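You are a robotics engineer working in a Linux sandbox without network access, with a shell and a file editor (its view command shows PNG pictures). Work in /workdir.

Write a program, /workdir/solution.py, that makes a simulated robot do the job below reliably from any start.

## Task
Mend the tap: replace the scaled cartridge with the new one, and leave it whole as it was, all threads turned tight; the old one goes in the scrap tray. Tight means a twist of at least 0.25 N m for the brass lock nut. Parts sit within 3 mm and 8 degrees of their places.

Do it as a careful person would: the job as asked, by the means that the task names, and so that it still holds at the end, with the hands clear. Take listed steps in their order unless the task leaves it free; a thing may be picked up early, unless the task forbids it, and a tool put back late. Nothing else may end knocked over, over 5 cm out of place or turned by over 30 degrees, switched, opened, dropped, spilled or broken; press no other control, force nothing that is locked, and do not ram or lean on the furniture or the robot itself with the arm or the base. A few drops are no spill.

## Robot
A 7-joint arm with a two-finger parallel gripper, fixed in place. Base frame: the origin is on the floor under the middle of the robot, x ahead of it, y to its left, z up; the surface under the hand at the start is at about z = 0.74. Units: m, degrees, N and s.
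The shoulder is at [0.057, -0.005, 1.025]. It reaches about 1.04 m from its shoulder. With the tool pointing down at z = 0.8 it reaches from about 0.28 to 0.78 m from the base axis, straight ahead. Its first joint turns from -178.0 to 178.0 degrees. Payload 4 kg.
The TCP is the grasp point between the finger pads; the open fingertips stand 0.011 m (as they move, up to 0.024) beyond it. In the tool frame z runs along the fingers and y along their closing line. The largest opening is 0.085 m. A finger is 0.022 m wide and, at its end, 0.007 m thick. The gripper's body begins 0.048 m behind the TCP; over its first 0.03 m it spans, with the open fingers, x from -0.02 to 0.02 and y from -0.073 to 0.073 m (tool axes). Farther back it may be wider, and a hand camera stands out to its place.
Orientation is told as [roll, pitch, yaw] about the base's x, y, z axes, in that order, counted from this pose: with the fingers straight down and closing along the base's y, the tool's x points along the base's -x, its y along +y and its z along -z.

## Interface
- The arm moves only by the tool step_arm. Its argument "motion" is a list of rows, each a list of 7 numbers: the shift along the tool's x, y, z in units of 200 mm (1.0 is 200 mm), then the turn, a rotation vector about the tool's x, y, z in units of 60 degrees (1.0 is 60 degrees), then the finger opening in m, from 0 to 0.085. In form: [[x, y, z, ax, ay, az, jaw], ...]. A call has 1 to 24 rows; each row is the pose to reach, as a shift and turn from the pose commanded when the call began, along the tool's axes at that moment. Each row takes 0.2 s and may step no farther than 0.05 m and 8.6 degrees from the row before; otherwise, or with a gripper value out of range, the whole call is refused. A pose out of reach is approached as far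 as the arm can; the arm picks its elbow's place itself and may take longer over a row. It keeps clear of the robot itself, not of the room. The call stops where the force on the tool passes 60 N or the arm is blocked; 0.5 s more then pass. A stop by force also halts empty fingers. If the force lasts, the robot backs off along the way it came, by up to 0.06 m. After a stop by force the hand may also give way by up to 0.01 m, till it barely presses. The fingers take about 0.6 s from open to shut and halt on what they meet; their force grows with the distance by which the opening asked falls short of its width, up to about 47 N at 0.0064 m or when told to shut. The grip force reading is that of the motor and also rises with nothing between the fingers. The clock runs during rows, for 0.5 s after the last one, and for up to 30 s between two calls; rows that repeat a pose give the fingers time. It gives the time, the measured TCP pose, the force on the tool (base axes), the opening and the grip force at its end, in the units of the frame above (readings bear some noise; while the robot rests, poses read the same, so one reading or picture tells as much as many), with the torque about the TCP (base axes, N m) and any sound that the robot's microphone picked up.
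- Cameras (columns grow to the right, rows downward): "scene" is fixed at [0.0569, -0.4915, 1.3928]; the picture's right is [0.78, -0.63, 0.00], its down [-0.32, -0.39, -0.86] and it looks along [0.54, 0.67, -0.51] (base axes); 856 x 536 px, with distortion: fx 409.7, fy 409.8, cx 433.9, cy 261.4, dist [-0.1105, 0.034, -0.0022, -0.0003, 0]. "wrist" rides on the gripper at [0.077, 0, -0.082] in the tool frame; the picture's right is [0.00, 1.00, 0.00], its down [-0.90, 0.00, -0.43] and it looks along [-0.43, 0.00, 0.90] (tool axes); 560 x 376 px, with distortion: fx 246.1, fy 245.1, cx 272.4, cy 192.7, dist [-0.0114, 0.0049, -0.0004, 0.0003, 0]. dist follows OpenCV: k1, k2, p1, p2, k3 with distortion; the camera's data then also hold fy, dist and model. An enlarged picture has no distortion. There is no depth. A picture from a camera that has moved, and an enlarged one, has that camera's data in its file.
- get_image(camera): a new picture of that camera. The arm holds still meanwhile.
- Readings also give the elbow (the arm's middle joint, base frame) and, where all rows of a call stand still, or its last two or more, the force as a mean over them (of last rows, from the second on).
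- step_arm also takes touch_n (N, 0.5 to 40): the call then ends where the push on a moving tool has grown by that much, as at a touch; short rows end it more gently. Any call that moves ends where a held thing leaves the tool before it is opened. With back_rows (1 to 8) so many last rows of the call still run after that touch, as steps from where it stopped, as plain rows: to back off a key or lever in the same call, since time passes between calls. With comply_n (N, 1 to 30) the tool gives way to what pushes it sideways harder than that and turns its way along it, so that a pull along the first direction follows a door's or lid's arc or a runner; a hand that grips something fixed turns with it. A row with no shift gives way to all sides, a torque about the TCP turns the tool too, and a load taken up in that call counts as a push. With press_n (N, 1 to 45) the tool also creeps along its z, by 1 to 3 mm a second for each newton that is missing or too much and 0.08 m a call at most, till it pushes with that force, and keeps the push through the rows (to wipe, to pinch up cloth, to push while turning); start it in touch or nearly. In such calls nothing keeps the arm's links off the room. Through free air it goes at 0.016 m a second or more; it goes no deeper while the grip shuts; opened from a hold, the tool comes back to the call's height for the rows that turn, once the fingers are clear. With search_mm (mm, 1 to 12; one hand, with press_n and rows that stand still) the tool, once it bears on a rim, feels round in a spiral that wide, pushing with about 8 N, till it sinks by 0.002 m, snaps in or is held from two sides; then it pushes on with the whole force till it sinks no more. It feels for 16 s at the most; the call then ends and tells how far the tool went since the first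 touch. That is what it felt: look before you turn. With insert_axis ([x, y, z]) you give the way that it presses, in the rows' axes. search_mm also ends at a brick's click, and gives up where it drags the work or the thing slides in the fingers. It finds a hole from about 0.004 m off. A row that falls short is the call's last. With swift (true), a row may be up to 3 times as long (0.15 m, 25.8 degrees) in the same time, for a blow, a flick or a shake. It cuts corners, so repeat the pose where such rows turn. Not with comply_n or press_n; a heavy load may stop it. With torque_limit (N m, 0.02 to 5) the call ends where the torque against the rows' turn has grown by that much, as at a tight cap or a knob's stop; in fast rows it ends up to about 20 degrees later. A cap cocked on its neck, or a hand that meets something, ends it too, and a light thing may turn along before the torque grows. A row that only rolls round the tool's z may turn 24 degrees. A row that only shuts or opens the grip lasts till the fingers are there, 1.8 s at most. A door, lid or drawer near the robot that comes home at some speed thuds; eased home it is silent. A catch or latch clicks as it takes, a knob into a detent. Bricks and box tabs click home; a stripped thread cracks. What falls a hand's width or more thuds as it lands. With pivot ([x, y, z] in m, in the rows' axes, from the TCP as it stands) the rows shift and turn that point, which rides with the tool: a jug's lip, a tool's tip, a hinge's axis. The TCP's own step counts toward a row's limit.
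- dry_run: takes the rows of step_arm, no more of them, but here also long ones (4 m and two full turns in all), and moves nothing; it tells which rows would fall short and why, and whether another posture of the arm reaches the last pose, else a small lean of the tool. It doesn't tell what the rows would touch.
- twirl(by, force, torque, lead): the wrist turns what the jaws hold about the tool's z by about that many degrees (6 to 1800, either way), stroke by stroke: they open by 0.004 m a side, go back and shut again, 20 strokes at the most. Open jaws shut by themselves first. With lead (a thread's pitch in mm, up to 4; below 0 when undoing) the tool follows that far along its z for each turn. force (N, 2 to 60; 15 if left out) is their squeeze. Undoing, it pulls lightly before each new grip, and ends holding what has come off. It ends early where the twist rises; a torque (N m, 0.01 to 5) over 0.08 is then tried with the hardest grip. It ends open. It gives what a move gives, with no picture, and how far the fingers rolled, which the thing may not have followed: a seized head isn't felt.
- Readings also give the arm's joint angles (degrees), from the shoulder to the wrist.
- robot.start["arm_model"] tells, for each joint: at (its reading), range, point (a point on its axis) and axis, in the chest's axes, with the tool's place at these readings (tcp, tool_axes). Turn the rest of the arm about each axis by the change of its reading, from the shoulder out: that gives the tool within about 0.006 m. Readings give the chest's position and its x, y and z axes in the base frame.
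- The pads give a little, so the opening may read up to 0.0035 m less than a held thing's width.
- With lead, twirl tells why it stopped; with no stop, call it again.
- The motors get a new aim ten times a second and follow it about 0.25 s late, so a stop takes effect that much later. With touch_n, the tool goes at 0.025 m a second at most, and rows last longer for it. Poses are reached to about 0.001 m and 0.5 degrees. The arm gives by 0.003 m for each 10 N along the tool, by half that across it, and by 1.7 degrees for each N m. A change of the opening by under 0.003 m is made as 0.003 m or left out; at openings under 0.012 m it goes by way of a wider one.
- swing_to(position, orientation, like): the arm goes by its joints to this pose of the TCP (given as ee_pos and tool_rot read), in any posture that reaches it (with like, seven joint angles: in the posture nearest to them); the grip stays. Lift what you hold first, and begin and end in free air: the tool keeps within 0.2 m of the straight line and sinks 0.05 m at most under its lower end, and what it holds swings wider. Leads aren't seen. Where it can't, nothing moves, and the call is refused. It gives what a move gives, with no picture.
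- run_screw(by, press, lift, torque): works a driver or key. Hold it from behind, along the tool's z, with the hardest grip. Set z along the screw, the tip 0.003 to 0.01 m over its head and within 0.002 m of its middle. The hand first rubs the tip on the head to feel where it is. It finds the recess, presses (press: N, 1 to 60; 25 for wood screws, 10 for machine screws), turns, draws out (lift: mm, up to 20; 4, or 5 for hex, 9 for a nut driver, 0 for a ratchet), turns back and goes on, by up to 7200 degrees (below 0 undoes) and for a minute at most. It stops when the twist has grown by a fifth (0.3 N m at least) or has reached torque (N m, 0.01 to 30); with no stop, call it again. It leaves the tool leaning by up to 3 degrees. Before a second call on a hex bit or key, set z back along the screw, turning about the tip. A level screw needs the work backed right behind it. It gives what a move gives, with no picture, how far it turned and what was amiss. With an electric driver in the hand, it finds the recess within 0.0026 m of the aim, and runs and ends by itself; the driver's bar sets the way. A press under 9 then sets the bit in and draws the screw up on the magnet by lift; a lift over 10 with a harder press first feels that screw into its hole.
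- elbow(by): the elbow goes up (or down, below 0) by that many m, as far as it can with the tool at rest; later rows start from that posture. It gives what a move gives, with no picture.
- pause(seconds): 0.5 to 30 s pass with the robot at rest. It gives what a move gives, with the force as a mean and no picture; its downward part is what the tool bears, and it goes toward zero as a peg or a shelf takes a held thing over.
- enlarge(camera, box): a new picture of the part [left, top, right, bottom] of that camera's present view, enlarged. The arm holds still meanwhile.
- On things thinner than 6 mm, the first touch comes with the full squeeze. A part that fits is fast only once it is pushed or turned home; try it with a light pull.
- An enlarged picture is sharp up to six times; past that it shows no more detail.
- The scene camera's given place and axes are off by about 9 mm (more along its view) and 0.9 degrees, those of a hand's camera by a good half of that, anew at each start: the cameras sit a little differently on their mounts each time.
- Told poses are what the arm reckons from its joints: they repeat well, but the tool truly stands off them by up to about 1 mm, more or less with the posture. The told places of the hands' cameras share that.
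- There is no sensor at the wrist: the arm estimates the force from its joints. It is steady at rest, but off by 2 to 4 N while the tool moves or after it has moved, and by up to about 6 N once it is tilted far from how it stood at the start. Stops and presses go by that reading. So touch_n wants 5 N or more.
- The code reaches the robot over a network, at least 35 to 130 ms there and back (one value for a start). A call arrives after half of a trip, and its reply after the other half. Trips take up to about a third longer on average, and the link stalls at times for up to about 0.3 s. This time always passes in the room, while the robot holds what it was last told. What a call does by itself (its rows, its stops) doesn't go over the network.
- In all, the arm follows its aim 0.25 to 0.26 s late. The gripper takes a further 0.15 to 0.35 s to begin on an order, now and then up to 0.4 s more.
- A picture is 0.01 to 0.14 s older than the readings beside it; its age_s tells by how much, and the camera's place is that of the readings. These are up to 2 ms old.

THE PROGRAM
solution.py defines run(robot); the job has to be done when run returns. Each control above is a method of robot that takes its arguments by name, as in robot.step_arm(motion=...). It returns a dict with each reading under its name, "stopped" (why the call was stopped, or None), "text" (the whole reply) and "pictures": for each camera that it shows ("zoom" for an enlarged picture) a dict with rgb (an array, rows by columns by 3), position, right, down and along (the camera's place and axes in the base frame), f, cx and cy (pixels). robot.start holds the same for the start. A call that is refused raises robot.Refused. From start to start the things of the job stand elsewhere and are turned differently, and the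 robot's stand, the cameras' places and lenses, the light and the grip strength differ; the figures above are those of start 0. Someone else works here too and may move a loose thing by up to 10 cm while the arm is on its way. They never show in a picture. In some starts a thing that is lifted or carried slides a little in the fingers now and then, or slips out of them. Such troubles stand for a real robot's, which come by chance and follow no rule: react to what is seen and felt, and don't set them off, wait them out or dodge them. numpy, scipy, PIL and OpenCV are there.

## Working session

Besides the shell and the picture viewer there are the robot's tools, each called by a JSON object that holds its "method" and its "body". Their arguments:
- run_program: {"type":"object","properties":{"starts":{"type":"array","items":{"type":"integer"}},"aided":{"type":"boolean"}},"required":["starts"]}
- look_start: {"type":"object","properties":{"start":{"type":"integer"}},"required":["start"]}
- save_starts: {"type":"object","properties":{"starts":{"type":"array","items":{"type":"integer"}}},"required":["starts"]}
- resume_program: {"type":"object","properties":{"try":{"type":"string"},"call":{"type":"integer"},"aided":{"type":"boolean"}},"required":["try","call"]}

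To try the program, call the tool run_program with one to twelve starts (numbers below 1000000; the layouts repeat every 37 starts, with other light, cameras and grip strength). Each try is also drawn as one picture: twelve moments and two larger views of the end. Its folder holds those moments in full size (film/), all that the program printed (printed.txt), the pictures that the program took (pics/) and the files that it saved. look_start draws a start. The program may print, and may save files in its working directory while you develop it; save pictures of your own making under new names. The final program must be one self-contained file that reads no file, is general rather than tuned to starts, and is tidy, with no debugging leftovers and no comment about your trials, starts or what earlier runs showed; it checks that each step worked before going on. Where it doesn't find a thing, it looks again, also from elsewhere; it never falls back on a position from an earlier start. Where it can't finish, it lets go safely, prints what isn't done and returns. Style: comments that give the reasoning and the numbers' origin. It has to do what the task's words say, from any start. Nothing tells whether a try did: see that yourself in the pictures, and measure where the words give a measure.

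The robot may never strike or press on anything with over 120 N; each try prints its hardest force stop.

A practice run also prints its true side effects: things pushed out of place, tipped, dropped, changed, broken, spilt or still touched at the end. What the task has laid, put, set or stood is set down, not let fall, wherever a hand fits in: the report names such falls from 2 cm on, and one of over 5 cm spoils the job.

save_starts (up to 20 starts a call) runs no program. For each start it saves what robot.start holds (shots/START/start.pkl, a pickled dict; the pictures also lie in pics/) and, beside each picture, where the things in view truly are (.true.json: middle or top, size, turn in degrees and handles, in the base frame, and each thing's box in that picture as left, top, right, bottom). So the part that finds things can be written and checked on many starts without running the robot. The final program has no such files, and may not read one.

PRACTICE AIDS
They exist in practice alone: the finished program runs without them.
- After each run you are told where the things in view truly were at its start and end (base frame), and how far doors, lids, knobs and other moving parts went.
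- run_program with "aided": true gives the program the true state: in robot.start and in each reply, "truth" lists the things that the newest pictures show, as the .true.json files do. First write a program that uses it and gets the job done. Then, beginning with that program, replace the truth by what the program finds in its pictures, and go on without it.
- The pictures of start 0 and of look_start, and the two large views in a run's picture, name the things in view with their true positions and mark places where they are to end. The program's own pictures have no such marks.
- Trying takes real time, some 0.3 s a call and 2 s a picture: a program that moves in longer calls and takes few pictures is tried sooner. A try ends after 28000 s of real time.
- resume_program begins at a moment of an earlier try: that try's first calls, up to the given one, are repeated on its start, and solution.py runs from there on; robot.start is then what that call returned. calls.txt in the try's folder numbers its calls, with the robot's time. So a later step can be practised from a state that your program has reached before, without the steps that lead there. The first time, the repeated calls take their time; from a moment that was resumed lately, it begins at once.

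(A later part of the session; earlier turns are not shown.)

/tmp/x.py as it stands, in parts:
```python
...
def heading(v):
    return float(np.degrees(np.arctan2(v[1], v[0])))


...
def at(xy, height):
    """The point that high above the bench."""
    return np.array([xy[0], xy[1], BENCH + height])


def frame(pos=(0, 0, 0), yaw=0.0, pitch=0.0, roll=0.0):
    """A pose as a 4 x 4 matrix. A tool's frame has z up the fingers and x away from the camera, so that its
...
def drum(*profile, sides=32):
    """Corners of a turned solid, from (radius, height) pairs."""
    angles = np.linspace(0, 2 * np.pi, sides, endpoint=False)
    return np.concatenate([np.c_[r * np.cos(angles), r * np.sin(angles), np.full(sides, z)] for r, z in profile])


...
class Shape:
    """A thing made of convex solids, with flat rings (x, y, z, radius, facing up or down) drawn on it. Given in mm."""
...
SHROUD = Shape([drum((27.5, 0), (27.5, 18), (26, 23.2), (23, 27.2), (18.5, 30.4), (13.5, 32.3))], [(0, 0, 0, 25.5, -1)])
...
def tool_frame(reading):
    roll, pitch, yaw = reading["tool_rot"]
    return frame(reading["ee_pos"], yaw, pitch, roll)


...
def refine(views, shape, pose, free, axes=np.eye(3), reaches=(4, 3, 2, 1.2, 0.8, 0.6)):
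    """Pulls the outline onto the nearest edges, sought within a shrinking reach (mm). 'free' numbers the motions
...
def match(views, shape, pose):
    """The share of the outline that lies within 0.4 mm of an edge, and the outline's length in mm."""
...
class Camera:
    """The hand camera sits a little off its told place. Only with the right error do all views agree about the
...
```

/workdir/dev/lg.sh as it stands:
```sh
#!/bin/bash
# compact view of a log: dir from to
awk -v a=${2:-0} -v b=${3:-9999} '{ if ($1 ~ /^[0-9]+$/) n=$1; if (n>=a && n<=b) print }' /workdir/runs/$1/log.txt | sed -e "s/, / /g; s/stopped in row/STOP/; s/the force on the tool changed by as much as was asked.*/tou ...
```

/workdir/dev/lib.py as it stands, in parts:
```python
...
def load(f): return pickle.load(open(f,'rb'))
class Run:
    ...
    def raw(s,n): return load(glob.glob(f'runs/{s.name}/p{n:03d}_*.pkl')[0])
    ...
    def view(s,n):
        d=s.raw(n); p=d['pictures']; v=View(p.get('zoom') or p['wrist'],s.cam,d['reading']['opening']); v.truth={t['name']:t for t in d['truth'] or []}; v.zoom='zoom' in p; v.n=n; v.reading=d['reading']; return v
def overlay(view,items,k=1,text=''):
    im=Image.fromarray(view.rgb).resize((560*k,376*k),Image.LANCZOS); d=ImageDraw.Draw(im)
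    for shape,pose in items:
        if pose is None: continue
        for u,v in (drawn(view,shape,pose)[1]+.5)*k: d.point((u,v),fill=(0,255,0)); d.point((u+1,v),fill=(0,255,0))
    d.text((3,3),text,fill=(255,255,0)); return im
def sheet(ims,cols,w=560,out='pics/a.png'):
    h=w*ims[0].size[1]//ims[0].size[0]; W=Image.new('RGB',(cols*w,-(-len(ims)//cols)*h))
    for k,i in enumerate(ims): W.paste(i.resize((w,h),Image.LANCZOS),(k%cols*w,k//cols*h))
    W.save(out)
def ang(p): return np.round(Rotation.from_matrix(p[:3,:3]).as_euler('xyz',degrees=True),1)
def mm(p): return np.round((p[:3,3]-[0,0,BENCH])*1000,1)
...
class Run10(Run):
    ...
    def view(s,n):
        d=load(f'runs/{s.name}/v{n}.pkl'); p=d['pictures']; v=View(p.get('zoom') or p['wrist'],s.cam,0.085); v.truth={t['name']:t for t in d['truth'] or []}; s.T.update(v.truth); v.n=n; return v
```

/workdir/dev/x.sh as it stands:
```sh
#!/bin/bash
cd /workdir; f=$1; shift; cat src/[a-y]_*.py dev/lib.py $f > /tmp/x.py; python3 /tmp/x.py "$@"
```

```bash
cd /workdir && dev/lg.sh 016_start0 9 200 175 | grep -v "regrip_nut\|unscrew\|fit TRAY\| rise " 
```

```text
9 hover t10.7 n6 [579.2 57.9 267.9] [0 -0.1 179.1] F [-0.03 2.31 0.4] Tz -0.11 op 85.2 0 q7 -30  
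   fit WHOLE_TAP 0.52 [649.1 50.1 0] [0 0 -179.8] 1922
=== done survey True tap [649.1 50.1 0]
   leaflet ([807.9 -250.1 0] [0 0 176.1]) cam [-5.5 -5.4 9.8] [-0.2 0.3 -0.3] new [ 0.70910107 -0.08605681]
12 grip_on_tap t18.2 n4 [649.0 49.7 211.2] [-0.1 0.1 -179.9] F [0.32 1.5 -0.82] Tz -0.04 op 60.4 0 q7 -26  
13 reach_down t21.0 n6 [649.3 49.1 164.6] [-0.2 0.1 -179.9] F [0.2 2.0 -0.1] Tz 0.03 op 60.4 0 q7 -28 {'touch_n': 7} 
14 grip_on_tap t22.9 n2 [649.4 50.2 165.2] [-0.3 -0.1 -179.9] F [0.16 3.5 -0.56] Tz 0 op 42.0 46 q7 -28  
15 strain t24.7 n6 [649.4 50.2 165.2] [-0.3 -0.2 -179.9] F [4.19 4.77 -19.2] Tz -0.02 op 42.0 47 q7 -28  
16 strain t26.3 n5 [649.7 50.2 187.0] [-0.2 0 -179.9] F [-0.6 2.7 -1.59] Tz -0.05 op 42.0 46 q7 -27  ['heard: pop']
17 lift_clear t27.2 n2 [649.1 49.3 187.9] [-0.2 0 -179.9] F [0.6 4.1 -2.9] Tz 0.01 op 42.0 46 q7 -27  
   note regard [0.596] [1.1 -0.2 -1.9] [0 0.4 0]
  T mixer lever [0.612 0.05 0.92] -90.0 tilt 0 [0.904 0.936]
19 touch_down t31.1 n15 [520.6 -78.4 59.5] [0 -0.2 169.8] F [-0.74 2.0 -2.23] Tz -0.02 op 42.0 47 q7 -37  
20 touch_down t33.6 n8 [521.2 -78.5 23.6] [-0.1 -0.2 169.8] F [-2.4 1.8 -0.8] Tz 0.04 op 42.0 46 q7 -39 {'touch_n': 6} ['STOP 7: touch
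21 park t35.0 n2 [521.2 -78.5 23.6] [-0.1 -0.2 169.8] F [-1.89 1.47 -1.06] Tz 0.02 op 60.0 0 q7 -39  
=== done take_off lever True tap [649.1 50.2 0]
23 grip_on_tap t39.7 n12 [648.9 50.4 177.7] [-0.2 0.1 94.7] F [-1.29 3.79 -0.45] Tz 0.13 op 72.8 0 q7 -86  
24 reach_down t42.5 n7 [649.0 50.0 127.2] [-0.2 0.1 94.7] F [1.8 3.8 0.3] Tz 0.08 op 72.8 0 q7 -86 {'touch_n': 7} 
25 grip_on_tap t44.6 n2 [649.8 49.9 127.3] [-0.3 0.2 94.6] F [1.64 2.77 -0.26] Tz 0.02 op 55.2 46 q7 -86  
26 strain t46.4 n6 [650.1 50.5 138.6] [-0.2 0.1 94.7] F [-1.25 2.54 -0.77] Tz 0.03 op 55.2 47 q7 -86  ['heard: pop']
27 lift_clear t48.1 n6 [649.4 50.6 186.2] [-0.2 0.2 94.7] F [-0.1 0.5 -1.0] Tz 0.03 op 55.2 47 q7 -86  
   note regard [0.4693] [0 0.1 2.4] [-3.8 -0.3 0]
  T dome shroud [0.65 0.051 0.92] -90.0 tilt 0 [0.904 0.937]
29 touch_down t52.2 n16 [479.2 176.7 56.9] [0.1 0.2 112.9] F [0.24 2.41 -1.95] Tz 0.06 op 55.2 46 q7 -88  
30 touch_down t54.6 n8 [479.8 176.5 22.1] [0 0.2 112.9] F [-1.0 2.2 0.2] Tz -0.1 op 55.2 47 q7 -88 {'touch_n': 6} ['STOP 7: touch
31 park t56.0 n2 [479.8 176.5 22.2] [0 0.2 112.9] F [-0.97 2.15 0.02] Tz -0.1 op 72.8 0 q7 -88  
=== done take_off shroud True tap [649.6 50.2 0]
33 grip_on_tap t60.8 n12 [649.5 49.9 165.8] [-0.1 -0.1 39.8] F [-1.27 1.66 -0.65] Tz 0.08 op 66.0 0 q7 -134  
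34 reach_down t62.9 n5 [649.0 49.4 131.1] [-0.1 -0.1 39.8] F [0.7 2.7 -0.5] Tz 0.08 op 66.0 0 q7 -134 {'touch_n': 7} 
35 grip_on_tap t64.8 n2 [649.0 49.5 131.5] [0 -0.1 39.8] F [0.48 3.37 -0.25] Tz 0.05 op 48.8 47 q7 -134  
50 lift_clear t114.6 n6 [649.3 50.2 188.3] [0 -0.2 -30.4] F [-0.6 3.4 -0.7] Tz -0.07 op 48.4 46 q7 116  
   note regard [0.5275] [-0.1 -0.2 -1.0] [-0.1 0.1 0]
  T brass lock nut [0.649 0.05 0.914] -8.0 tilt 0 [0.905 0.923]
52 touch_down t118.8 n16 [607.8 -190.5 59.1] [0.1 -0.2 -79.1] F [-2.03 3.0 -1.03] Tz -0.03 op 48.4 46 q7 88  
53 touch_down t121.5 n8 [607.7 -190.0 22.9] [0 -0.2 -79.1] F [0.8 2.6 -0.7] Tz -0.07 op 48.4 46 q7 86 {'touch_n': 6} ['STOP 8: touch
54 park t122.9 n2 [607.7 -190.0 22.9] [0 -0.2 -79.1] F [0.92 2.56 -0.97] Tz -0.06 op 66.4 0 q7 86  
=== done take_off nut True tap [649.7 50.1 0]
56 grip_on_tap t127.8 n11 [649.9 49.5 195.2] [-0.1 -0.1 -175.2] F [-1.57 2.78 -0.17] Tz 0.03 op 54.4 0 q7 6  
57 reach_down t130.6 n6 [650.1 48.8 147.2] [-0.1 -0.2 -175.1] F [-0.4 2.0 0.7] Tz -0.06 op 54.4 0 q7 7 {'touch_n': 7} 
58 grip_on_tap t131.9 n2 [650.1 49.7 147.7] [-0.2 -0.2 -175.1] F [0.02 3.56 -0.19] Tz -0.02 op 24.0 47 q7 7  
59 strain t133.7 n6 [649.9 49.6 157.6] [-0.2 -0.2 -175.1] F [-0.94 4.75 -2.29] Tz -0.02 op 24.0 47 q7 6  
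60 lift_clear t135.3 n5 [649.7 48.5 192.6] [-0.1 0 -175.2] F [-0.3 2.1 0.1] Tz -0.07 op 24.0 47 q7 6  
   note regard [0.4155] [0.9 0.3 -0.8] [0 0.4 0]
  T scaled cartridge [0.649 0.049 0.906] -90.0 tilt 0 [0.87 0.941]
62 hover t138.4 n11 [555.1 189.1 189.4] [0 0.1 -159.2] F [0.64 1.88 -1.01] Tz 0.06 op 23.6 47 q7 4  
64 touch_down t141.1 n7 [658.4 227.9 101.9] [0 0 -159.2] F [-0.78 2.23 -0.94] Tz 0.08 op 23.6 46 q7 3  
65 touch_down t143.7 n8 [659.0 228.1 66.8] [0 0.1 -159.2] F [-1.2 0.4 -1.7] Tz -0.02 op 23.6 47 q7 3 {'touch_n': 6} ['STOP 7: touch
66 scrap t145.1 n2 [658.9 228.1 66.8] [0 0.1 -159.2] F [-1.35 0.74 -1.86] Tz -0.02 op 54.4 0 q7 3  
68 hover t147.7 n4 [587.4 199.9 139.2] [-0.2 -0.3 -159.2] F [-0.47 1.78 -0.32] Tz -0.05 op 85.2 0 q7 4  
   fit CARTRIDGE 0.48 [657.9 227.8 4.0] [0 0 -167.9] 291
=== done scrap True tap [649.7 49.8 0]
71 hover t152.0 n11 [633.9 -76.6 138.7] [0 -0.3 172.7] F [-1.45 3.51 -0.43] Tz 0.11 op 85.2 0 q7 7  
   fit CARTRIDGE 0.62 [709.8 -84.2 0] [0 0 0.5] 277
73 pick t154.2 n4 [710.8 -84.4 101.0] [0.1 -0.1 142.7] F [-1.25 1.9 -0.52] Tz -0.03 op 54.4 0 q7 -15  
   note pick [0.4414 380.1698] [0 0.1 0] [0 0 0.2]
75 reach_down t156.8 n5 [710.0 -84.5 61.6] [0.2 -0.2 142.7] F [-1.2 3.6 -0.7] Tz 0.08 op 54.4 0 q7 -14 {'touch_n': 7} 
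76 pick t158.1 n2 [710.0 -84.6 62.0] [0.2 -0.1 142.7] F [-1.38 3.61 -0.75] Tz 0.08 op 23.6 46 q7 -14  
   note regard [0.4243] [-1.5 0.9 -0.4] [0.9 1.1 0]
  T new cartridge [0.712 -0.084 0.805] 90.0 tilt 0 [0.769 0.84]
79 put_on t165.2 n22 [649.6 49.5 197.3] [0 0 -37.9] F [-0.22 2.72 -0.32] Tz -0.14 op 23.6 47 q7 137  
   note regard [0.4245] [-0.6 0.3 -0.9] [0.4 0.6 0]
  T new cartridge [0.648 0.05 0.911] -90.0 tilt 0 [0.875 0.946]
81 put_on t166.6 n3 [650.0 49.4 188.0] [0 0 -38.0] F [0.63 3.1 -0.93] Tz -0.01 op 23.6 47 q7 137  
82 lower_onto_tap t169.5 n10 [650.1 49.7 146.8] [0 0 -38.0] F [-1.4 2.7 -0.2] Tz 0.06 op 23.6 46 q7 137 {'touch_n': 7} ['STOP 10: touch
83 put_on t171.1 n2 [650.1 49.8 146.9] [0 0 -38.0] F [-1.2 2.77 -0.64] Tz 0.07 op 54.4 0 q7 137  
84 press_home t172.7 n5 [649.1 49.7 193.7] [0 0 -38.0] F [-1.7 3.3 -1.6] Tz -0.12 op 54.4 0 q7 137  
85 press_home t174.2 n2 [649.1 49.7 193.7] [0 0.1 -38.0] F [-1.82 3.24 -1.75] Tz -0.12 op 0 38 q7 137  
86 press_home t176.2 n5 [650.0 49.9 179.7] [0 0.1 -38.0] F [-2.1 4.6 0.5] Tz -0.06 op 0 38 q7 137 {'touch_n': 6} ['STOP 5: touch
87 strain t177.6 n4 [649.9 49.9 179.6] [0.2 -0.2 -38.0] F [-2.97 2.61 11.0] Tz -0.05 op 0 37 q7 136  
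88 strain t178.7 n3 [649.9 49.9 179.6] [0.2 -0.3 -38.0] F [-3.82 2.49 13.8] Tz -0.05 op 0 37 q7 136  
89 press_home t179.7 n2 [649.1 49.4 179.5] [0.1 -0.1 -38.0] F [-0.9 4.8 2.9] Tz -0.04 op 0 37 q7 137  
   note press_home ['new cartridge' 'press' False 0]
90 press_home t180.7 n2 [649.0 49.6 199.9] [0 0 -38.0] F [-1.6 2.8 -1.0] Tz -0.03 op 0 38 q7 136  
=== done put_on new cartridge True tap [649.7 49.8 0]
92 hover t184.9 n11 [534.8 -165.9 138.8] [-0.2 -0.1 160.9] F [0.62 1.56 0.72] Tz -0.04 op 84.8 0 q7 24  
   fit NUT 0.79 [607.0 -190.4 0] [0 0 -0.6] 266
94 pick t186.8 n4 [606.8 -190.7 45.1] [-0.2 -0.1 160.9] F [0.2 2.69 -0.28] Tz -0.07 op 66.0 0 q7 23  
   note pick [0.0436 288.9634] [0 0 0] [0 0 0.1]
>>> Setback: the nut is no longer where it was.
97 hover t189.7 n4 [534.2 -164.8 138.3] [0.1 0.1 160.8] F [-1.06 2.59 -0.8] Tz 0.01 op 84.8 0 q7 23  
   fit NUT 0.2 [600.3 -169.6 23.2] [-178.6 90.0 0] 272
99 find t192.2 n7 [529.8 -136.9 400.0] [0.3 15.2 163.7] F [-0.95 2.47 0.33] Tz -0.26 op 84.8 0 q7 12  
101 find t193.9 n5 [547.0 49.2 398.8] [0.1 28.2 -174.5] F [-0.3 1.95 0.43] Tz -0.18 op 84.8 0 q7 3  
103 find t195.7 n5 [493.5 228.1 398.4] [0.3 14.7 -152.3] F [-1.88 3.23 -0.66] Tz -0.08 op 84.8 0 q7 6  
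105 find t197.6 n6 [578.8 59.4 267.9] [0.2 -0.2 179.4] F [-0.24 1.94 -1.43] Tz -0.1 op 84.8 0 q7 7  
107 hover t203.4 n7 [506.9 -216.1 139.0] [0.2 0.1 154.2] F [0.01 2.34 0.28] Tz -0.1 op 84.8 0 q7 23  
   fit NUT 0.76 [571.9 -257.2 0] [0 0 3.7] 267
109 pick t205.3 n4 [571.7 -256.7 45.7] [0.3 0 153.5] F [0.13 2.29 -1.54] Tz 0.02 op 66.0 0 q7 23  
   note pick [0.636 289.0848] [0.1 -0.3 0] [0 0 0.5]
111 reach_down t207.1 n4 [572.0 -257.3 22.5] [0.3 0 153.5] F [0.4 3.4 -1.3] Tz 0.03 op 66.0 0 q7 23 {'touch_n': 7} 
112 pick t209.2 n2 [572.1 -257.4 22.9] [0.2 0 153.5] F [0.69 3.53 -1.1] Tz 0.03 op 48.4 47 q7 23  
   note regard [0.6388] [0.9 -0.6 0.1] [-0.5 -0.9 0]
  T brass lock nut [0.573 -0.257 0.779] -52.0 tilt 0 [0.77 0.787]
115 put_on t217.2 n22 [649.1 50.3 190.9] [0 -0.2 -30.4] F [-0.28 2.51 0.36] Tz 0.03 op 48.4 46 q7 142  
   note regard [0.5623] [0.5 -0.9 -0.3] [-0.6 -1.0 0]
  T brass lock nut [0.649 0.051 0.917] 124.0 tilt 0 [0.908 0.925]
117 put_on t218.9 n5 [649.4 50.3 164.2] [0 -0.2 -30.4] F [-0.76 1.51 -0.6] Tz 0.08 op 48.4 47 q7 143  
118 lower_onto_tap t221.3 n8 [650.3 49.9 135.3] [0.1 -0.3 -30.4] F [-1.2 3.3 -0.1] Tz 0.09 op 48.4 47 q7 143 {'touch_n': 7} ['STOP 8: touch
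119 screw t222.1 n1 [650.3 49.9 135.3] [0.1 -0.4 -30.4] F [0.4 3.4 3.4] Tz 0.08 op 48.4 47 q7 143  
120 screw t227.4 n15 [650.2 50.5 134.3] [0.1 -0.3 40.2] F [0.3 2.6 2.7] Tz 0.03 op 48.4 46 q7 -113 {'torque_limit': 0.45} 
124 screw t237.1 n2 [649.5 50.4 134.4] [0.2 0.1 -29.9] F [-1.5 1.9 4.5] Tz -0.05 op 48.8 47 q7 114  
125 screw t242.1 n15 [649.7 50.0 133.3] [0 -0.2 40.2] F [2.4 0.8 3.5] Tz -0.05 op 48.8 46 q7 -111 {'torque_limit': 0.45} 
129 screw t251.5 n2 [649.5 50.4 132.5] [0 0 -29.8] F [-0.4 2.6 3.0] Tz -0.05 op 48.4 46 q7 114  
130 screw t256.5 n15 [649.5 50.0 131.5] [-0.1 0 39.8] F [0.8 2.0 3.0] Tz -0.07 op 48.4 47 q7 -115 {'torque_limit': 0.45} 
134 screw t266.2 n2 [649.2 50.7 131.1] [0 -0.2 -29.7] F [-2.4 2.6 5.1] Tz -0.08 op 48.4 46 q7 112  
135 screw t271.5 n24 [650.2 49.9 130.1] [-0.1 0.1 122.8] F [0.4 3.5 -0.9] Tz -0.3 op 48.0 45 q7 -40 {'torque_limit': 0.45} ['STOP 22: the torque grew by the amount asked; the 
136 screw t272.5 n9 [650.2 49.8 130.1] [-0.1 0 122.4] F [1.9 3.1 -0.9] Tz 0.03 op 48.0 45 q7 -40 {'torque_limit': 0.45} ['STOP 3: the torque grew by the amount asked; the comm
137 put_on t273.9 n2 [650.2 49.7 130.2] [-0.1 0 122.7] F [-0.39 2.45 -0.9] Tz 0.04 op 66.4 0 q7 -40  
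=== done put_on nut True tap [649.9 50.2 0]
139 hover t277.0 n7 [408.4 145.4 138.3] [0.1 0.1 -156.8] F [-1.61 3.13 -0.74] Tz 0 op 85.2 0 q7 7  
   fit SHROUD 0.58 [479.3 176.6 0] [0 0 -0.8] 204
141 pick t278.7 n4 [478.7 175.9 58.2] [0.1 0.1 -156.8] F [-1.15 3.14 -0.99] Tz 0.02 op 73.2 0 q7 9  
   note pick [0.5483 185.0466] [-0.1 -0.2 0] [0 0 0.7]
143 reach_down t281.1 n5 [477.9 175.3 21.0] [0.1 0.1 -156.8] F [-1.5 2.6 2.1] Tz -0.01 op 73.2 0 q7 10 {'touch_n': 7} 
144 pick t283.0 n2 [478.1 175.4 21.3] [0.1 0.2 -156.8] F [-2.2 3.02 2.32] Tz 0 op 55.2 47 q7 10  
   note regard [0.4936] [0.7 0.2 2.3] [-1.4 3.2 0]
  T dome shroud [0.481 0.177 0.787] -72.0 tilt 0 [0.77 0.803]
147 put_on t288.1 n14 [648.6 50.2 189.7] [0 0.4 -174.9] F [-0.19 2.76 -0.13] Tz 0.01 op 54.8 45 q7 8  
   note regard [0.3656] [0.2 -0.2 2.7] [-2.2 5.1 -0.1]
  T dome shroud [0.651 0.05 0.925] -87.0 tilt 0 [0.909 0.942]
149 touch_down t292.4 n14 [475.1 174.3 52.7] [-0.1 5.7 -157.0] F [-1.69 2.43 -1.35] Tz -0.02 op 54.8 46 q7 11  
150 touch_down t294.7 n8 [476.0 174.5 23.0] [-0.1 5.8 -157.0] F [-1.5 1.7 1.4] Tz 0.06 op 54.8 46 q7 12 {'touch_n': 6} ['STOP 6: touch
151 park t296.1 n2 [476.0 174.5 23.0] [-0.1 5.8 -157.0] F [-1.34 1.74 1.46] Tz 0.06 op 73.6 0 q7 12  
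153 hover t298.7 n4 [407.9 146.2 139.2] [0 -0.1 -157.0] F [-0.79 2.94 0.7] Tz 0.04 op 85.2 0 q7 7  
   fit SHROUD 0.57 [477.7 176.2 0] [0 0 0.2] 204
155 pick t300.4 n4 [477.2 176.4 58.4] [0 -0.2 -157.0] F [-0.66 3.24 -1.48] Tz 0.03 op 73.2 0 q7 8  
   note pick [0.5562 185.1821] [-0.1 -0.1 0] [0 0 0.2]
157 reach_down t302.8 n5 [476.7 176.0 21.7] [0 -0.2 -157.0] F [-1.7 3.1 -0.8] Tz 0.08 op 73.2 0 q7 9 {'touch_n': 7} 
158 pick t304.9 n2 [476.9 176.0 22.0] [0 -0.1 -157.0] F [-1.44 3.1 -1.08] Tz 0.07 op 54.8 47 q7 9  
   note regard [0.5089] [0.9 0.3 2.5] [-1.4 3.3 0]
  T dome shroud [0.478 0.177 0.786] -70.0 tilt 0 [0.77 0.802]
161 put_on t309.8 n14 [647.1 50.8 188.4] [0.4 3.4 -174.7] F [0.32 2.43 -0.51] Tz -0.08 op 54.8 46 q7 8  
   note regard [0.3843] [-0.9 -0.5 -0.3] [-0.3 0.7 0]
  T dome shroud [0.649 0.051 0.923] -87.0 tilt 4 [0.904 0.941]
163 put_on t311.8 n6 [647.5 50.9 158.8] [0.4 3.4 -174.7] F [-0.72 2.25 -0.71] Tz 0.03 op 54.8 46 q7 9  
164 lower_onto_tap t314.1 n8 [647.8 50.6 129.3] [0.4 3.4 -174.7] F [0.6 3.8 1.8] Tz -0.07 op 54.8 47 q7 9 {'touch_n': 7} ['STOP 8: touch
165 put_on t315.5 n2 [647.2 50.7 128.6] [0.4 3.4 -174.7] F [-0.34 2.99 0.21] Tz -0.08 op 72.8 0 q7 9  
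166 press_home t316.9 n4 [649.0 50.1 171.5] [-0.4 0.2 -174.8] F [-1.2 3.9 -0.8] Tz 0.06 op 72.8 0 q7 8  
167 press_home t318.3 n2 [649.2 50.0 172.4] [0 0 -174.8] F [-1.22 3.24 -0.16] Tz -0.02 op 30.4 0 q7 8  
168 press_home t320.0 n5 [650.0 50.5 161.3] [0 0 -174.8] F [-0.9 2.1 1.4] Tz -0.07 op 30.4 0 q7 8 {'touch_n': 6} ['STOP 5: touch
169 strain t321.6 n5 [650.1 50.4 160.5] [0 0.5 -174.8] F [-2.79 2.08 15.9] Tz -0.05 op 31.2 2 q7 8  
170 strain t323.2 n5 [649.8 50.3 159.9] [-0.1 0.7 -174.9] F [-10.19 0.92 28.79] Tz -0.02 op 29.2 10 q7 8  ['heard: snap']
171 press_home t324.4 n3 [649.9 50.1 160.5] [-0.2 0.3 -174.9] F [-1.6 2.7 3.6] Tz 0.01 op 27.6 2 q7 8  
   note press_home ['shroud' 'press' True 0.0014]
172 press_home t325.2 n2 [648.9 50.0 178.8] [-0.2 0.1 -174.9] F [0.4 2.1 -0.9] Tz -0.13 op 27.2 0 q7 8  ['STOP 2: the held thing left the tool; the commanded pose is now the m
>>> Setback: STOP 2: the held thing left the tool; the commanded pose is now the measured one.
174 grip_on_tap t328.8 n8 [649.8 50.1 176.7] [0 0 94.8] F [-0.92 1.62 0.26] Tz -0.01 op 73.2 0 q7 -67  
175 reach_down t331.6 n7 [650.4 50.0 127.2] [0 0 94.8] F [0.3 1.7 -0.3] Tz 0.09 op 73.2 0 q7 -65 {'touch_n': 7} 
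176 grip_on_tap t333.5 n2 [649.8 50.5 127.3] [0 0 94.8] F [0.33 1.93 0.08] Tz 0.1 op 55.2 46 q7 -65  
177 strain t335.3 n6 [649.8 50.5 127.3] [0 0 94.8] F [5.53 1.82 -17.7] Tz 0.09 op 55.2 46 q7 -65  
178 strain t336.9 n5 [651.1 50.8 149.0] [-0.1 0 94.8] F [-0.98 0.26 -0.47] Tz 0 op 55.2 46 q7 -66  ['heard: pop']
179 lift_clear t338.4 n5 [649.9 50.1 186.5] [-0.1 0 94.8] F [-1.8 3.9 -0.5] Tz -0.02 op 55.2 47 q7 -67  
   note regard [0.4724] [0.3 0 2.4] [-4.2 -0.3 0]
  T dome shroud [0.65 0.05 0.921] -88.0 tilt 0 [0.904 0.937]
181 touch_down t342.6 n16 [478.5 178.3 54.7] [-0.1 4.3 112.6] F [0.14 2.13 -1.09] Tz 0.08 op 55.2 47 q7 -59  
182 touch_down t344.8 n8 [478.5 178.2 23.1] [0 4.4 112.7] F [-0.7 1.5 1.0] Tz 0.04 op 55.2 46 q7 -57 {'touch_n': 6} ['STOP 6: touch
183 park t346.4 n2 [479.3 178.7 24.2] [0 4.3 112.7] F [-1.49 2.11 -0.57] Tz 0.01 op 72.8 0 q7 -57  
185 hover t349.9 n8 [409.5 146.0 139.8] [-0.2 0 -156.9] F [-0.62 2.21 -0.87] Tz 0.02 op 85.2 0 q7 -12  
   fit SHROUD 0.58 [479.3 178.2 0] [0 0 1.0] 204
187 pick t351.6 n4 [480.1 178.5 59.2] [-0.2 0 -156.9] F [-1.07 2.8 0.81] Tz -0.02 op 73.2 0 q7 -15  
   note pick [0.5603 184.3848] [-0.1 -0.3 0] [0 0 0.3]
189 reach_down t354.0 n5 [479.4 178.9 22.5] [-0.2 0 -156.9] F [-0.6 2.6 0] Tz -0.01 op 73.2 0 q7 -16 {'touch_n': 7} 
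190 pick t355.9 n2 [479.4 178.8 22.6] [-0.2 0 -156.9] F [-0.55 2.67 -0.1] Tz -0.02 op 54.8 46 q7 -16  
   note regard [0.5125] [0.5 -0.1 2.6] [-1.4 3.5 0]
  T dome shroud [0.48 0.178 0.787] -70.0 tilt 0 [0.77 0.803]
193 touch_down t358.3 n3 [478.0 176.4 56.1] [-0.3 3.8 -156.9] F [-0.35 1.86 -0.27] Tz -0.01 op 54.8 46 q7 -16  
194 touch_down t360.5 n8 [478.4 177.0 23.8] [-0.2 3.8 -156.9] F [-1.1 4.3 0.1] Tz -0.04 op 54.8 46 q7 -17 {'touch_n': 6} ['STOP 6: touch
195 park t361.9 n2 [478.5 177.0 23.9] [-0.2 3.8 -156.9] F [-0.93 4.27 0.32] Tz -0.05 op 72.8 0 q7 -17  
197 hover t364.5 n4 [409.2 147.3 139.3] [-0.1 0 -156.9] F [-0.36 2.16 -1.06] Tz 0.04 op 85.2 0 q7 -12  
   fit SHROUD 0.59 [478.9 177.9 0] [0 0 0.5] 203
199 pick t366.3 n4 [479.0 177.6 58.6] [-0.1 -0.1 -156.9] F [-0.76 2.49 -0.73] Tz -0.05 op 73.2 0 q7 -14  
   note pick [0.5446 184.2746] [0 -0.2 0] [0 0 0.5]
```

```bash
cd /workdir && dev/lg.sh 016_start0 380 490 215 | grep -v "regrip_nut\|unscrew\|fit TRAY\| rise \|hover\|touch_down\|reach_down" | sed -n '1,32p;75,125p'
```

```text
380 strain t610.5 n5 [650.3 50.8 161.0] [0.1 0.3 -175.0] F [-3.09 2.2 14.96] Tz 0.02 op 30.4 2 q7 -2  
381 strain t612.1 n5 [650.1 50.9 159.7] [0.2 0.4 -175.0] F [-8.68 0.22 28.21] Tz 0 op 30.8 4 q7 -2  ['heard: snap']
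382 press_home t613.3 n3 [650.0 51.0 160.2] [0.1 -0.1 -174.9] F [-0.9 3.5 2.9] Tz 0.03 op 30.0 0 q7 -2  
   note press_home ['shroud' 'press' True 0.0011]
383 press_home t614.3 n2 [648.8 50.1 178.7] [-0.2 0.1 -174.9] F [-0.1 1.5 1.4] Tz -0.1 op 29.6 0 q7 -2  
=== done put_on shroud True tap [649.9 50.2 0]
   fit LEVER 0.66 [520.9 -78.4 0] [0 0 170.4] 452
387 pick t620.6 n5 [520.5 -78.3 59.3] [-0.3 0.1 170.4] F [-0.53 1.31 -0.82] Tz -0.02 op 60.0 0 q7 0  
   note pick [0.5715 392.6673] [-0.2 0 0] [0 0 0]
390 pick t625.0 n2 [520.4 -78.3 23.3] [-0.3 0.2 170.4] F [0.54 1.82 0.62] Tz -0.08 op 42.0 46 q7 0  
   note regard [0.6654] [0.8 0.2 -2.3] [0 0.5 0]
  T mixer lever [0.486 -0.072 0.785] -100.0 tilt 0 [0.77 0.801]
393 put_on t629.9 n13 [647.2 50.1 192.2] [-0.4 0.6 -179.9] F [-0.35 3.38 -0.75] Tz 0.04 op 42.0 46 q7 -6  
   note regard [0.5745] [1.1 0.6 -2.3] [0 0.4 0]
  T mixer lever [0.612 0.05 0.924] -91.0 tilt 1 [0.908 0.941]
395 put_on t631.3 n3 [649.3 50.2 185.0] [-0.3 -0.1 -179.9] F [-0.49 3.11 -1.14] Tz -0.04 op 42.0 46 q7 -6  
396 lower_onto_tap t632.8 n5 [648.9 50.1 174.3] [-0.3 -0.2 -179.9] F [-2.2 2.7 -1.3] Tz -0.03 op 42.0 47 q7 -6 {'touch_n': 7} ['STOP 5: touch
397 lower_onto_tap t640.8 n3 [648.1 49.5 166.1] [-0.9 1.5 -179.3] F [-2.72 2.44 6.5] Tz -0.11 op 42.0 47 q7 -5 {'press_n': 10 'search_mm': 3} ['the tool went since the first touch: [-0.0009 -0.0006 0.0003]' 'STOP 3:
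>>> Setback: STOP 3: it sank and bears again or is held from two sides; the commanded pose is now the measured one.
398 recover t642.1 n2 [647.1 48.7 166.3] [-0.9 1.5 -179.3] F [1.2 3.3 -0.79] Tz -0.12 op 60.0 0 q7 -4  
400 grip_on_tap t644.5 n3 [648.7 50.1 211.2] [0.2 0 -179.8] F [-0.23 2.62 -0.38] Tz -0.06 op 60.0 0 q7 -6  
402 grip_on_tap t649.0 n2 [648.9 50.0 164.5] [0.2 0 -179.8] F [0.94 0.98 -0.96] Tz -0.06 op 42.0 46 q7 -6  
403 strain t650.8 n6 [648.9 50.0 176.1] [0.2 0 -179.8] F [-0.15 2.52 -2.12] Tz -0.04 op 42.0 47 q7 -6  
404 lift_clear t652.0 n3 [648.8 49.9 187.7] [0.2 0.1 -179.8] F [-1.0 1.9 -0.8] Tz -0.04 op 42.0 46 q7 -6  
   note regard [0.5877] [1.7 0.5 0.1] [0 3.2 0]
  T mixer lever [0.612 0.049 0.92] -89.0 tilt 4 [0.9 0.94]
408 park t659.8 n2 [519.3 -78.4 22.3] [0.1 0 170.0] F [0.21 3.55 1.46] Tz 0.06 op 60.0 0 q7 0  
   fit LEVER 0.65 [519.7 -78.4 0] [0 0 171.2] 452
412 pick t665.8 n5 [519.8 -78.4 59.7] [0 0 170.9] F [-0.07 2.32 0.04] Tz 0 op 60.0 0 q7 1  
   note pick [0.5899 393.4817] [-0.3 0.1 0] [0 0 -0.3]
415 pick t670.3 n2 [519.5 -79.0 24.0] [-0.1 0 170.9] F [-1.78 4.38 0.75] Tz -0.06 op 42.0 47 q7 1  
   note regard [0.6441] [1.0 0.3 -2.6] [0 0.1 0]
469 find t763.6 n7 [529.9 -138.7 399.7] [0.1 15.1 163.8] F [-2.8 1.87 1.56] Tz -0.09 op 84.8 0 q7 2  
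471 find t765.3 n5 [547.1 48.1 400.0] [-0.1 28.2 -174.4] F [-0.86 2.4 -0.95] Tz -0.08 op 84.8 0 q7 0  
473 find t767.0 n5 [493.9 227.1 400.1] [0 14.9 -152.5] F [-1.47 2.77 -0.16] Tz -0.11 op 84.8 0 q7 -4  
475 find t769.0 n6 [578.8 58.6 268.6] [0 -0.1 179.6] F [-1.4 1.79 -0.55] Tz -0.12 op 84.8 0 q7 -9  
   fit LEVER 0.67 [524.3 -78.8 0] [0 0 162.6] 468
479 pick t777.4 n5 [524.1 -78.6 59.9] [0.2 0.2 162.7] F [-0.72 2.44 0.34] Tz -0.11 op 60.0 0 q7 -7  
   note pick [0.6116 397.4533] [-0.5 0.1 0] [0 0 -0.1]
482 pick t781.8 n2 [524.3 -78.5 24.0] [0.2 0.2 162.3] F [-0.01 2.95 0.79] Tz 0.07 op 42.0 47 q7 -7  
   note regard [0.6579] [1.2 -0.1 -2.1] [0 0.5 0]
  T mixer lever [0.49 -0.068 0.786] -108.0 tilt 0 [0.77 0.802]
485 put_on t785.6 n13 [561.1 -41.7 189.9] [0.3 0 167.5] F [-1.6 1.2 -0.2] Tz -0.01 op 0 25 q7 -8  ['STOP 7: the held thing left the tool; the commanded pose is now the measured one']
486 put_on t786.6 n2 [561.2 -41.6 189.8] [0.2 0 167.5] F [-1.62 2.23 -0.64] Tz -0.04 op 0 30 q7 -8  
>>> Setback: the lever slipped out of the fingers.
=== done put_on lever False tap [649.9 50.1 0]
>>> Not done: put the lever on; check the tap.
```

```bash
cd /workdir && dev/lg.sh 016_start0 440 470 200 | grep -v "fit TRAY"; echo; dev/lg.sh 016_start0 476 490 200;  grep -n "^397 " runs/016_start0/log.txt | cut -c150-600; grep -h "^397\|^39[56]" runs/016_start0/calls.txt | cut -c1-300
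```

```text
440 pick t716.2 n2 [519.2 -78.6 24.5] [0 0.1 169.5] F [-1.08 1.16 -0.46] Tz -0.11 op 42.0 46 q7 1  
441 rise t717.3 n2 [519.0 -79.0 54.5] [0 0.1 169.5] F [-1.5 2.2 -3.1] Tz -0.25 op 42.0 46 q7 0  
   note regard [0.6152] [0.7 0.1 -2.1] [0 0.1 0]
  T mixer lever [0.483 -0.072 0.786] -101.0 tilt 0 [0.77 0.802]
443 put_on t721.5 n13 [650.8 50.0 193.7] [-0.2 0 179.8] F [0.92 0.81 -1.4] Tz 0.04 op 42.0 47 q7 -5  
   note regard [0.5727] [1.3 0 -2.4] [0 0.2 0]
  T mixer lever [0.614 0.051 0.925] -91.0 tilt 0 [0.909 0.941]
445 put_on t722.8 n3 [651.9 49.0 186.9] [-0.2 0 179.8] F [-0.19 2.25 -0.32] Tz -0.03 op 42.0 47 q7 -5  
446 lower_onto_tap t724.3 n5 [651.9 49.3 179.5] [-0.2 -0.2 179.8] F [-2.1 2.7 2.7] Tz -0.06 op 42.0 46 q7 -5 {'touch_n': 7} ['STOP 4: touch
447 lower_onto_tap t728.3 n3 [649.7 49.9 167.1] [0 0.3 179.8] F [-2.98 3.56 5.34] Tz -0.02 op 42.0 47 q7 -6 {'press_n': 10 'search_mm': 3} ['the tool went since the first touch: [-0.0021 0.0005 -0.012
>>> Setback: STOP 3: it sank and bears again or is held from two sides; the commanded pose is now the measured one.
448 recover t729.7 n2 [649.7 49.9 167.1] [0 0.3 179.8] F [-0.15 4.12 -1.6] Tz -0.02 op 60.0 0 q7 -6  
449 rise t730.9 n3 [649.6 49.7 217.5] [0 0.4 179.8] F [0.2 4.7 0.4] Tz -0.12 op 60.0 0 q7 -5  
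450 grip_on_tap t732.1 n3 [649.7 49.8 211.7] [0 0.3 -179.7] F [-1.15 2.82 -0.37] Tz 0.07 op 60.0 0 q7 -5  
451 reach_down t734.7 n6 [650.2 50.1 165.0] [0.1 0.3 -179.7] F [-0.1 2.0 0.4] Tz 0.02 op 60.0 0 q7 -5 {'touch_n': 7} 
452 grip_on_tap t736.6 n2 [650.2 50.2 165.0] [0 0.3 -179.7] F [-0.55 2.0 0.7] Tz 0.03 op 42.0 46 q7 -5  
453 strain t738.4 n6 [649.7 50.2 176.5] [0 0.3 -179.7] F [-0.28 3.1 -0.48] Tz -0.03 op 42.0 47 q7 -5  
454 lift_clear t739.6 n3 [649.4 50.0 187.8] [0 0.3 -179.7] F [-1.0 2.8 -0.8] Tz 0 op 42.0 47 q7 -5  
   note regard [0.5764] [1.0 -0.2 0.3] [0 4.9 0]
  T mixer lever [0.612 0.051 0.919] -91.0 tilt 5 [0.898 0.94]
456 touch_down t743.5 n15 [524.3 -79.2 58.0] [0.1 -4.6 170.1] F [-1.07 4.22 -0.05] Tz 0.02 op 42.0 46 q7 1  
457 touch_down t746.0 n8 [524.8 -78.9 23.0] [0.1 -4.6 170.1] F [-0.8 2.2 1.2] Tz 0.03 op 42.0 46 q7 1 {'touch_n': 6} ['STOP 7: touch
458 park t747.4 n2 [524.9 -78.9 23.0] [0.1 -4.6 170.1] F [-0.28 2.1 0.99] Tz 0.03 op 60.0 0 q7 1  
459 rise t748.6 n3 [524.3 -79.0 73.6] [0.1 -4.5 170.1] F [-0.8 2.2 0] Tz -0.06 op 60.0 0 q7 1  
460 hover t750.2 n5 [409.1 -58.5 138.4] [0 0 169.7] F [-0.44 2.02 0.99] Tz -0.02 op 85.2 0 q7 0  
   fit LEVER 0.64 [523.6 -78.7 0] [0 0 167.6] 447
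462 pick t753.7 n5 [523.0 -78.9 59.5] [0 -0.2 167.5] F [-0.52 2.36 0.34] Tz 0.03 op 60.4 0 q7 -1  
   note pick [0.6071 393.1217] [-0.1 0 0] [0 0 -0.1]
464 reach_down t756.1 n5 [523.6 -78.8 23.9] [0 -0.2 167.5] F [-0.8 2.1 1.9] Tz 0.05 op 60.4 0 q7 -1 {'touch_n': 7} 
465 pick t758.0 n2 [523.7 -78.7 24.0] [0 -0.1 167.5] F [-0.56 2.1 1.37] Tz 0.05 op 42.0 47 q7 -1  
466 rise t759.3 n2 [523.3 -79.0 54.2] [0 0.1 167.5] F [0 0.8 -0.3] Tz -0.05 op 0 20 q7 -1  ['STOP 2: the held thing left the tool; the commanded pose is now the measured one']
467 rise t760.3 n2 [523.3 -79.0 54.3] [0 0.1 167.5] F [-0.41 0.99 -0.28] Tz -0.04 op 0 38 q7 -1  
>>> Setback: the lever slipped out of the fingers.
468 rise t761.5 n3 [523.4 -79.2 104.6] [0 0.2 167.5] F [-1.3 0.6 0] Tz 0.03 op 0 38 q7 -1  
469 find t763.6 n7 [529.9 -138.7 399.7] [0.1 15.1 163.8] F [-2.8 1.87 1.56] Tz -0.09 op 84.8 0 q7 2  

477 hover t774.1 n6 [417.3 -53.9 138.7] [0 0.3 171.6] F [-1.95 1.56 -1.14] Tz -0.04 op 84.8 0 q7 -1  
   fit LEVER 0.67 [524.3 -78.8 0] [0 0 162.6] 468
479 pick t777.4 n5 [524.1 -78.6 59.9] [0.2 0.2 162.7] F [-0.72 2.44 0.34] Tz -0.11 op 60.0 0 q7 -7  
   note pick [0.6116 397.4533] [-0.5 0.1 0] [0 0 -0.1]
481 reach_down t779.7 n5 [524.1 -78.4 23.7] [0.2 0.2 162.7] F [0.7 3.9 1.1] Tz 0.06 op 60.0 0 q7 -7 {'touch_n': 7} 
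482 pick t781.8 n2 [524.3 -78.5 24.0] [0.2 0.2 162.3] F [-0.01 2.95 0.79] Tz 0.07 op 42.0 47 q7 -7  
483 rise t782.8 n2 [524.6 -78.8 54.0] [0 -0.1 162.3] F [-1.5 2.3 -1.3] Tz -0.13 op 42.0 46 q7 -7  
   note regard [0.6579] [1.2 -0.1 -2.1] [0 0.5 0]
  T mixer lever [0.49 -0.068 0.786] -108.0 tilt 0 [0.77 0.802]
485 put_on t785.6 n13 [561.1 -41.7 189.9] [0.3 0 167.5] F [-1.6 1.2 -0.2] Tz -0.01 op 0 25 q7 -8  ['STOP 7: the held thing left the tool; the commanded pose is now the measured one']
486 put_on t786.6 n2 [561.2 -41.6 189.8] [0.2 0 167.5] F [-1.62 2.23 -0.64] Tz -0.04 op 0 30 q7 -8  
>>> Setback: the lever slipped out of the fingers.
487 rise t787.8 n3 [560.8 -41.8 240.2] [0.2 0.1 167.5] F [-1.4 2.3 -0.7] Tz -0.06 op 0 30 q7 -8  
=== done put_on lever False tap [649.9 50.1 0]
>>> Not done: put the lever on; check the tap.
} ['the tool went since the first touch: [-0.0009, -0.0006, 0.0003]', 'stopped in row 3: it sank and bears again, or is held from two sides; the commanded pose is now the measured o']
395 631.3 s step_arm
396 632.8 s step_arm
397 640.8 s step_arm
```

```bash
cd /workdir && cat >> dev/lib.py <<'EOF'
class RunS(Run):
    """A run of the full program, with its own calibration."""
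    def __init__(s,name):
        s.name=name; d=s.raw(0); s.start=dict(d['reading'],pictures=d['pictures']); s.cam=Camera(s.start); s.st=load(f'runs/{name}/state_survey.pkl'); s.cam.error=s.st['err']
EOF
cat > dev/t_sh.py <<'EOF'
ims=[]
for name,ns in (('016_start0',(28,146,148)),('016_start4',(29,132,134))):
    R=RunS(name)
    for n in ns:
        v=R.view(n); t=v.truth['chrome dome shroud']; tool=tool_frame(v.reading)
        p=frame((tool[0,3],tool[1,3],tool[2,3]-0.0219+0.0003),heading(tool[:,0]))
        q=refine([v],SHROUD,p,[0,1,2,4],tool[:3,:3]); print(n,t['foot_top_z'],mm(p),mm(q),ang(q),match([v],SHROUD,p),match([v],SHROUD,q))
        ims.append(overlay(v,[(SHROUD,p)],2,f'{name} {n}'))
sheet([ims[k] for k in (0,1,3,4)],2,760)
EOF
dev/x.sh dev/t_sh.py
```

```text
28 [0.904, 0.937] [649.4  50.6 164.6] [649.5  50.9 166.3] [-0.  -4.1 94.7] (np.float64(0.24024954533074683), np.float64(129.327007117157)) (np.float64(0.5363403543910918), np.float64(129.83979453127307))
146 [0.77, 0.803] [479.  175.8  30.5] [481.  176.5  33.1] [   0.    -3.8 -156.8] (np.float64(0.1347382078797949), np.float64(128.22000301223645)) (np.float64(0.5898907775894481), np.float64(126.96185559122752))
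148 [0.909, 0.942] [648.6  50.2 168.1] [650.3  50.1 171.2] [   0.    -4.4 -174.9] (np.float64(0.11553809597063829), np.float64(128.24048447144168)) (np.float64(0.4443643288287272), np.float64(125.1411076953888))
29 [0.904, 0.936] [ 150.5 -550.3  163.9] [ 150.4 -549.9  166.8] [-0.  -2.8  9.7] (np.float64(0.307246474217305), np.float64(126.71495248108694)) (np.float64(0.6720719722625972), np.float64(124.33930920389304))
132 [0.771, 0.803] [ 231.5 -335.8   30.5] [ 232.6 -337.7   34. ] [  0.   -2.  117.5] (np.float64(0.11653472459158329), np.float64(127.1470950430745)) (np.float64(0.5964086369840336), np.float64(124.2670152475162))
134 [0.904, 0.939] [ 149.2 -547.   165.3] [ 149.7 -549.4  168.7] [ 0.  -0.8 99.7] (np.float64(0.15859028459759797), np.float64(127.89637574374814)) (np.float64(0.6332231041950805), np.float64(124.5190463636908))
```

View /workdir/pics/a.png

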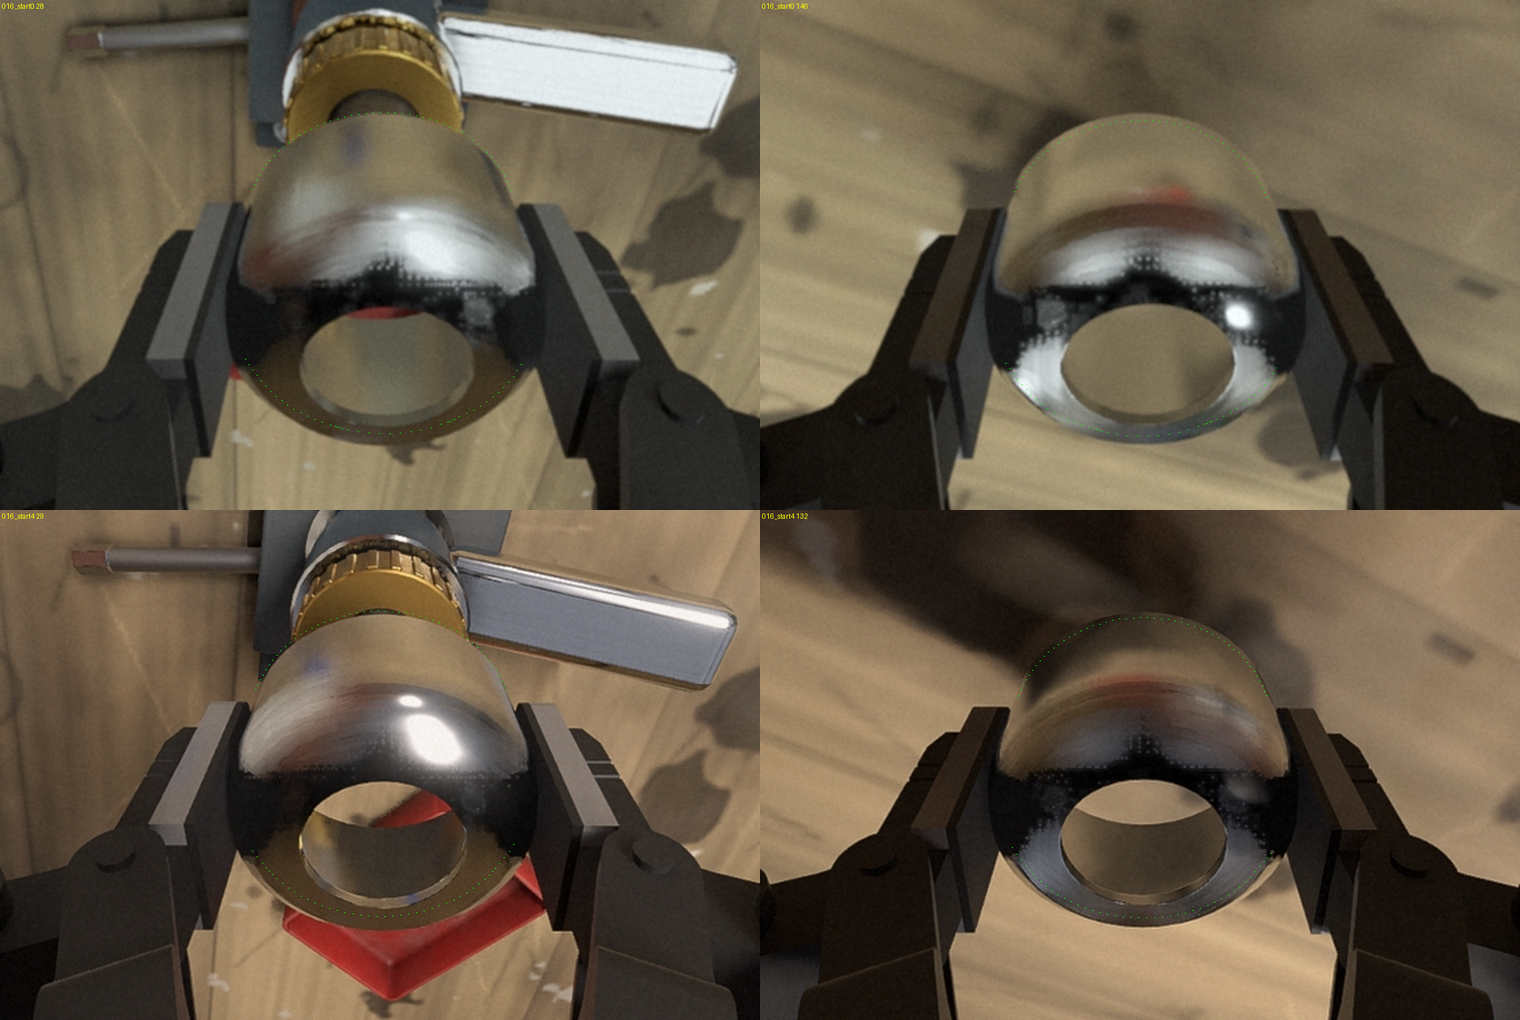

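```bash
cd /workdir && cat > dev/t_sh2.py <<'EOF'
from scipy.optimize import minimize
data=[]
for name,hand,bench in (('016_start0',(28,146,160,180),(140,142,154,156)),('016_start4',(29,132),(126,128))):
    R=RunS(name)
    for n in hand:
        v=R.view(n); t=v.truth['chrome dome shroud']; tool=tool_frame(v.reading)
        data.append((v,frame((tool[0,3],tool[1,3],tool[2,3]-0.0216),heading(tool[:,0]))))
    for n in bench:
        v=R.view(n); t=v.truth['chrome dome shroud']; data.append((v,frame(at(t['centre'],0))))
def shape(h1,top,hole,rim):
    # elliptic dome from (27.5,h1) to (rim,top)
    a=np.arccos(rim/27.5); b=(top-h1)/np.sin(a)
    prof=[(27.5,0)]+[(27.5*np.cos(t),h1+b*np.sin(t)) for t in np.linspace(0,a,6)]
    return Shape([drum(*prof)],[(0,0,top,hole,1)]),prof
def cost(x):
    S,_=shape(*x); tot=0
    for v,p in data:
        q=refine([v],S,p,[0,1],reaches=(2,1,.6)); tot+=match([v],S,q)[0]
    return -tot/len(data)
best=None
for h1 in (16,18,20,22):
    for top in (31.5,32.3,33):
        for hole in (12.5,13,13.5,14):
            c=cost((h1,top,hole,hole+0.1)); best=min(best or (9,),(c,h1,top,hole)); 
    print(h1,best,flush=True)
r=minimize(lambda x:cost((*x[:3],max(x[3],x[2]+.05))),[*best[1:],best[3]+1],method='Nelder-Mead',options=dict(maxfev=80,initial_simplex=np.r_[[np.r_[best[1:],best[3]+1]],np.r_[best[1:],best[3]+1]+np.diag([1,.5,.3,1.5])]))
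print(r.x,r.fun); S,prof=shape(*r.x[:3],max(r.x[3],r.x[2]+.05)); print(np.round(prof,1).tolist())
for v,p in data:
    if v.reading['opening']<0.057:
        tool=tool_frame(v.reading); q=refine([v],S,p,[0,1,2,4],tool[:3,:3]); d=np.linalg.inv(p)@q; print(v.n,np.round(d[:3,3]*1000,1),ang(d),round(match([v],S,q)[0],2))
EOF
time dev/x.sh dev/t_sh2.py
```

```text
16 (np.float64(-0.47776714243881746), 16, 32.3, 13.5)
18 (np.float64(-0.4983471650378311), 18, 32.3, 13.5)
20 (np.float64(-0.5249223250207978), 20, 32.3, 13.5)
22 (np.float64(-0.5768863235193281), 22, 32.3, 13.5)
[22.31066835 32.4282964  13.28949749 16.63861537] -0.6176484802258448
[[27.5, 0.0], [27.5, 22.3], [27.0, 24.6], [25.7, 26.9], [23.4, 29.0], [20.4, 30.8], [16.6, 32.4]]
28 [ 0.6 -0.2 -0.5] [-0.  -0.6  0. ] 0.55
146 [-1.5  0.1  0.3] [ 0.  -0.7 -0. ] 0.59
160 [-1.1  0.1 -0.3] [ 0.  -0.6  0. ] 0.61
180 [-0.   0.2 -0.3] [-0.  -0.6  0. ] 0.57
29 [0.5 0.3 0.2] [-0.  -0.1  0. ] 0.65
132 [-1.6  0.   0.9] [ 0.  -0.1  0. ] 0.62
real	0m16.088s
user	0m16.135s
sys	0m0.127s
```

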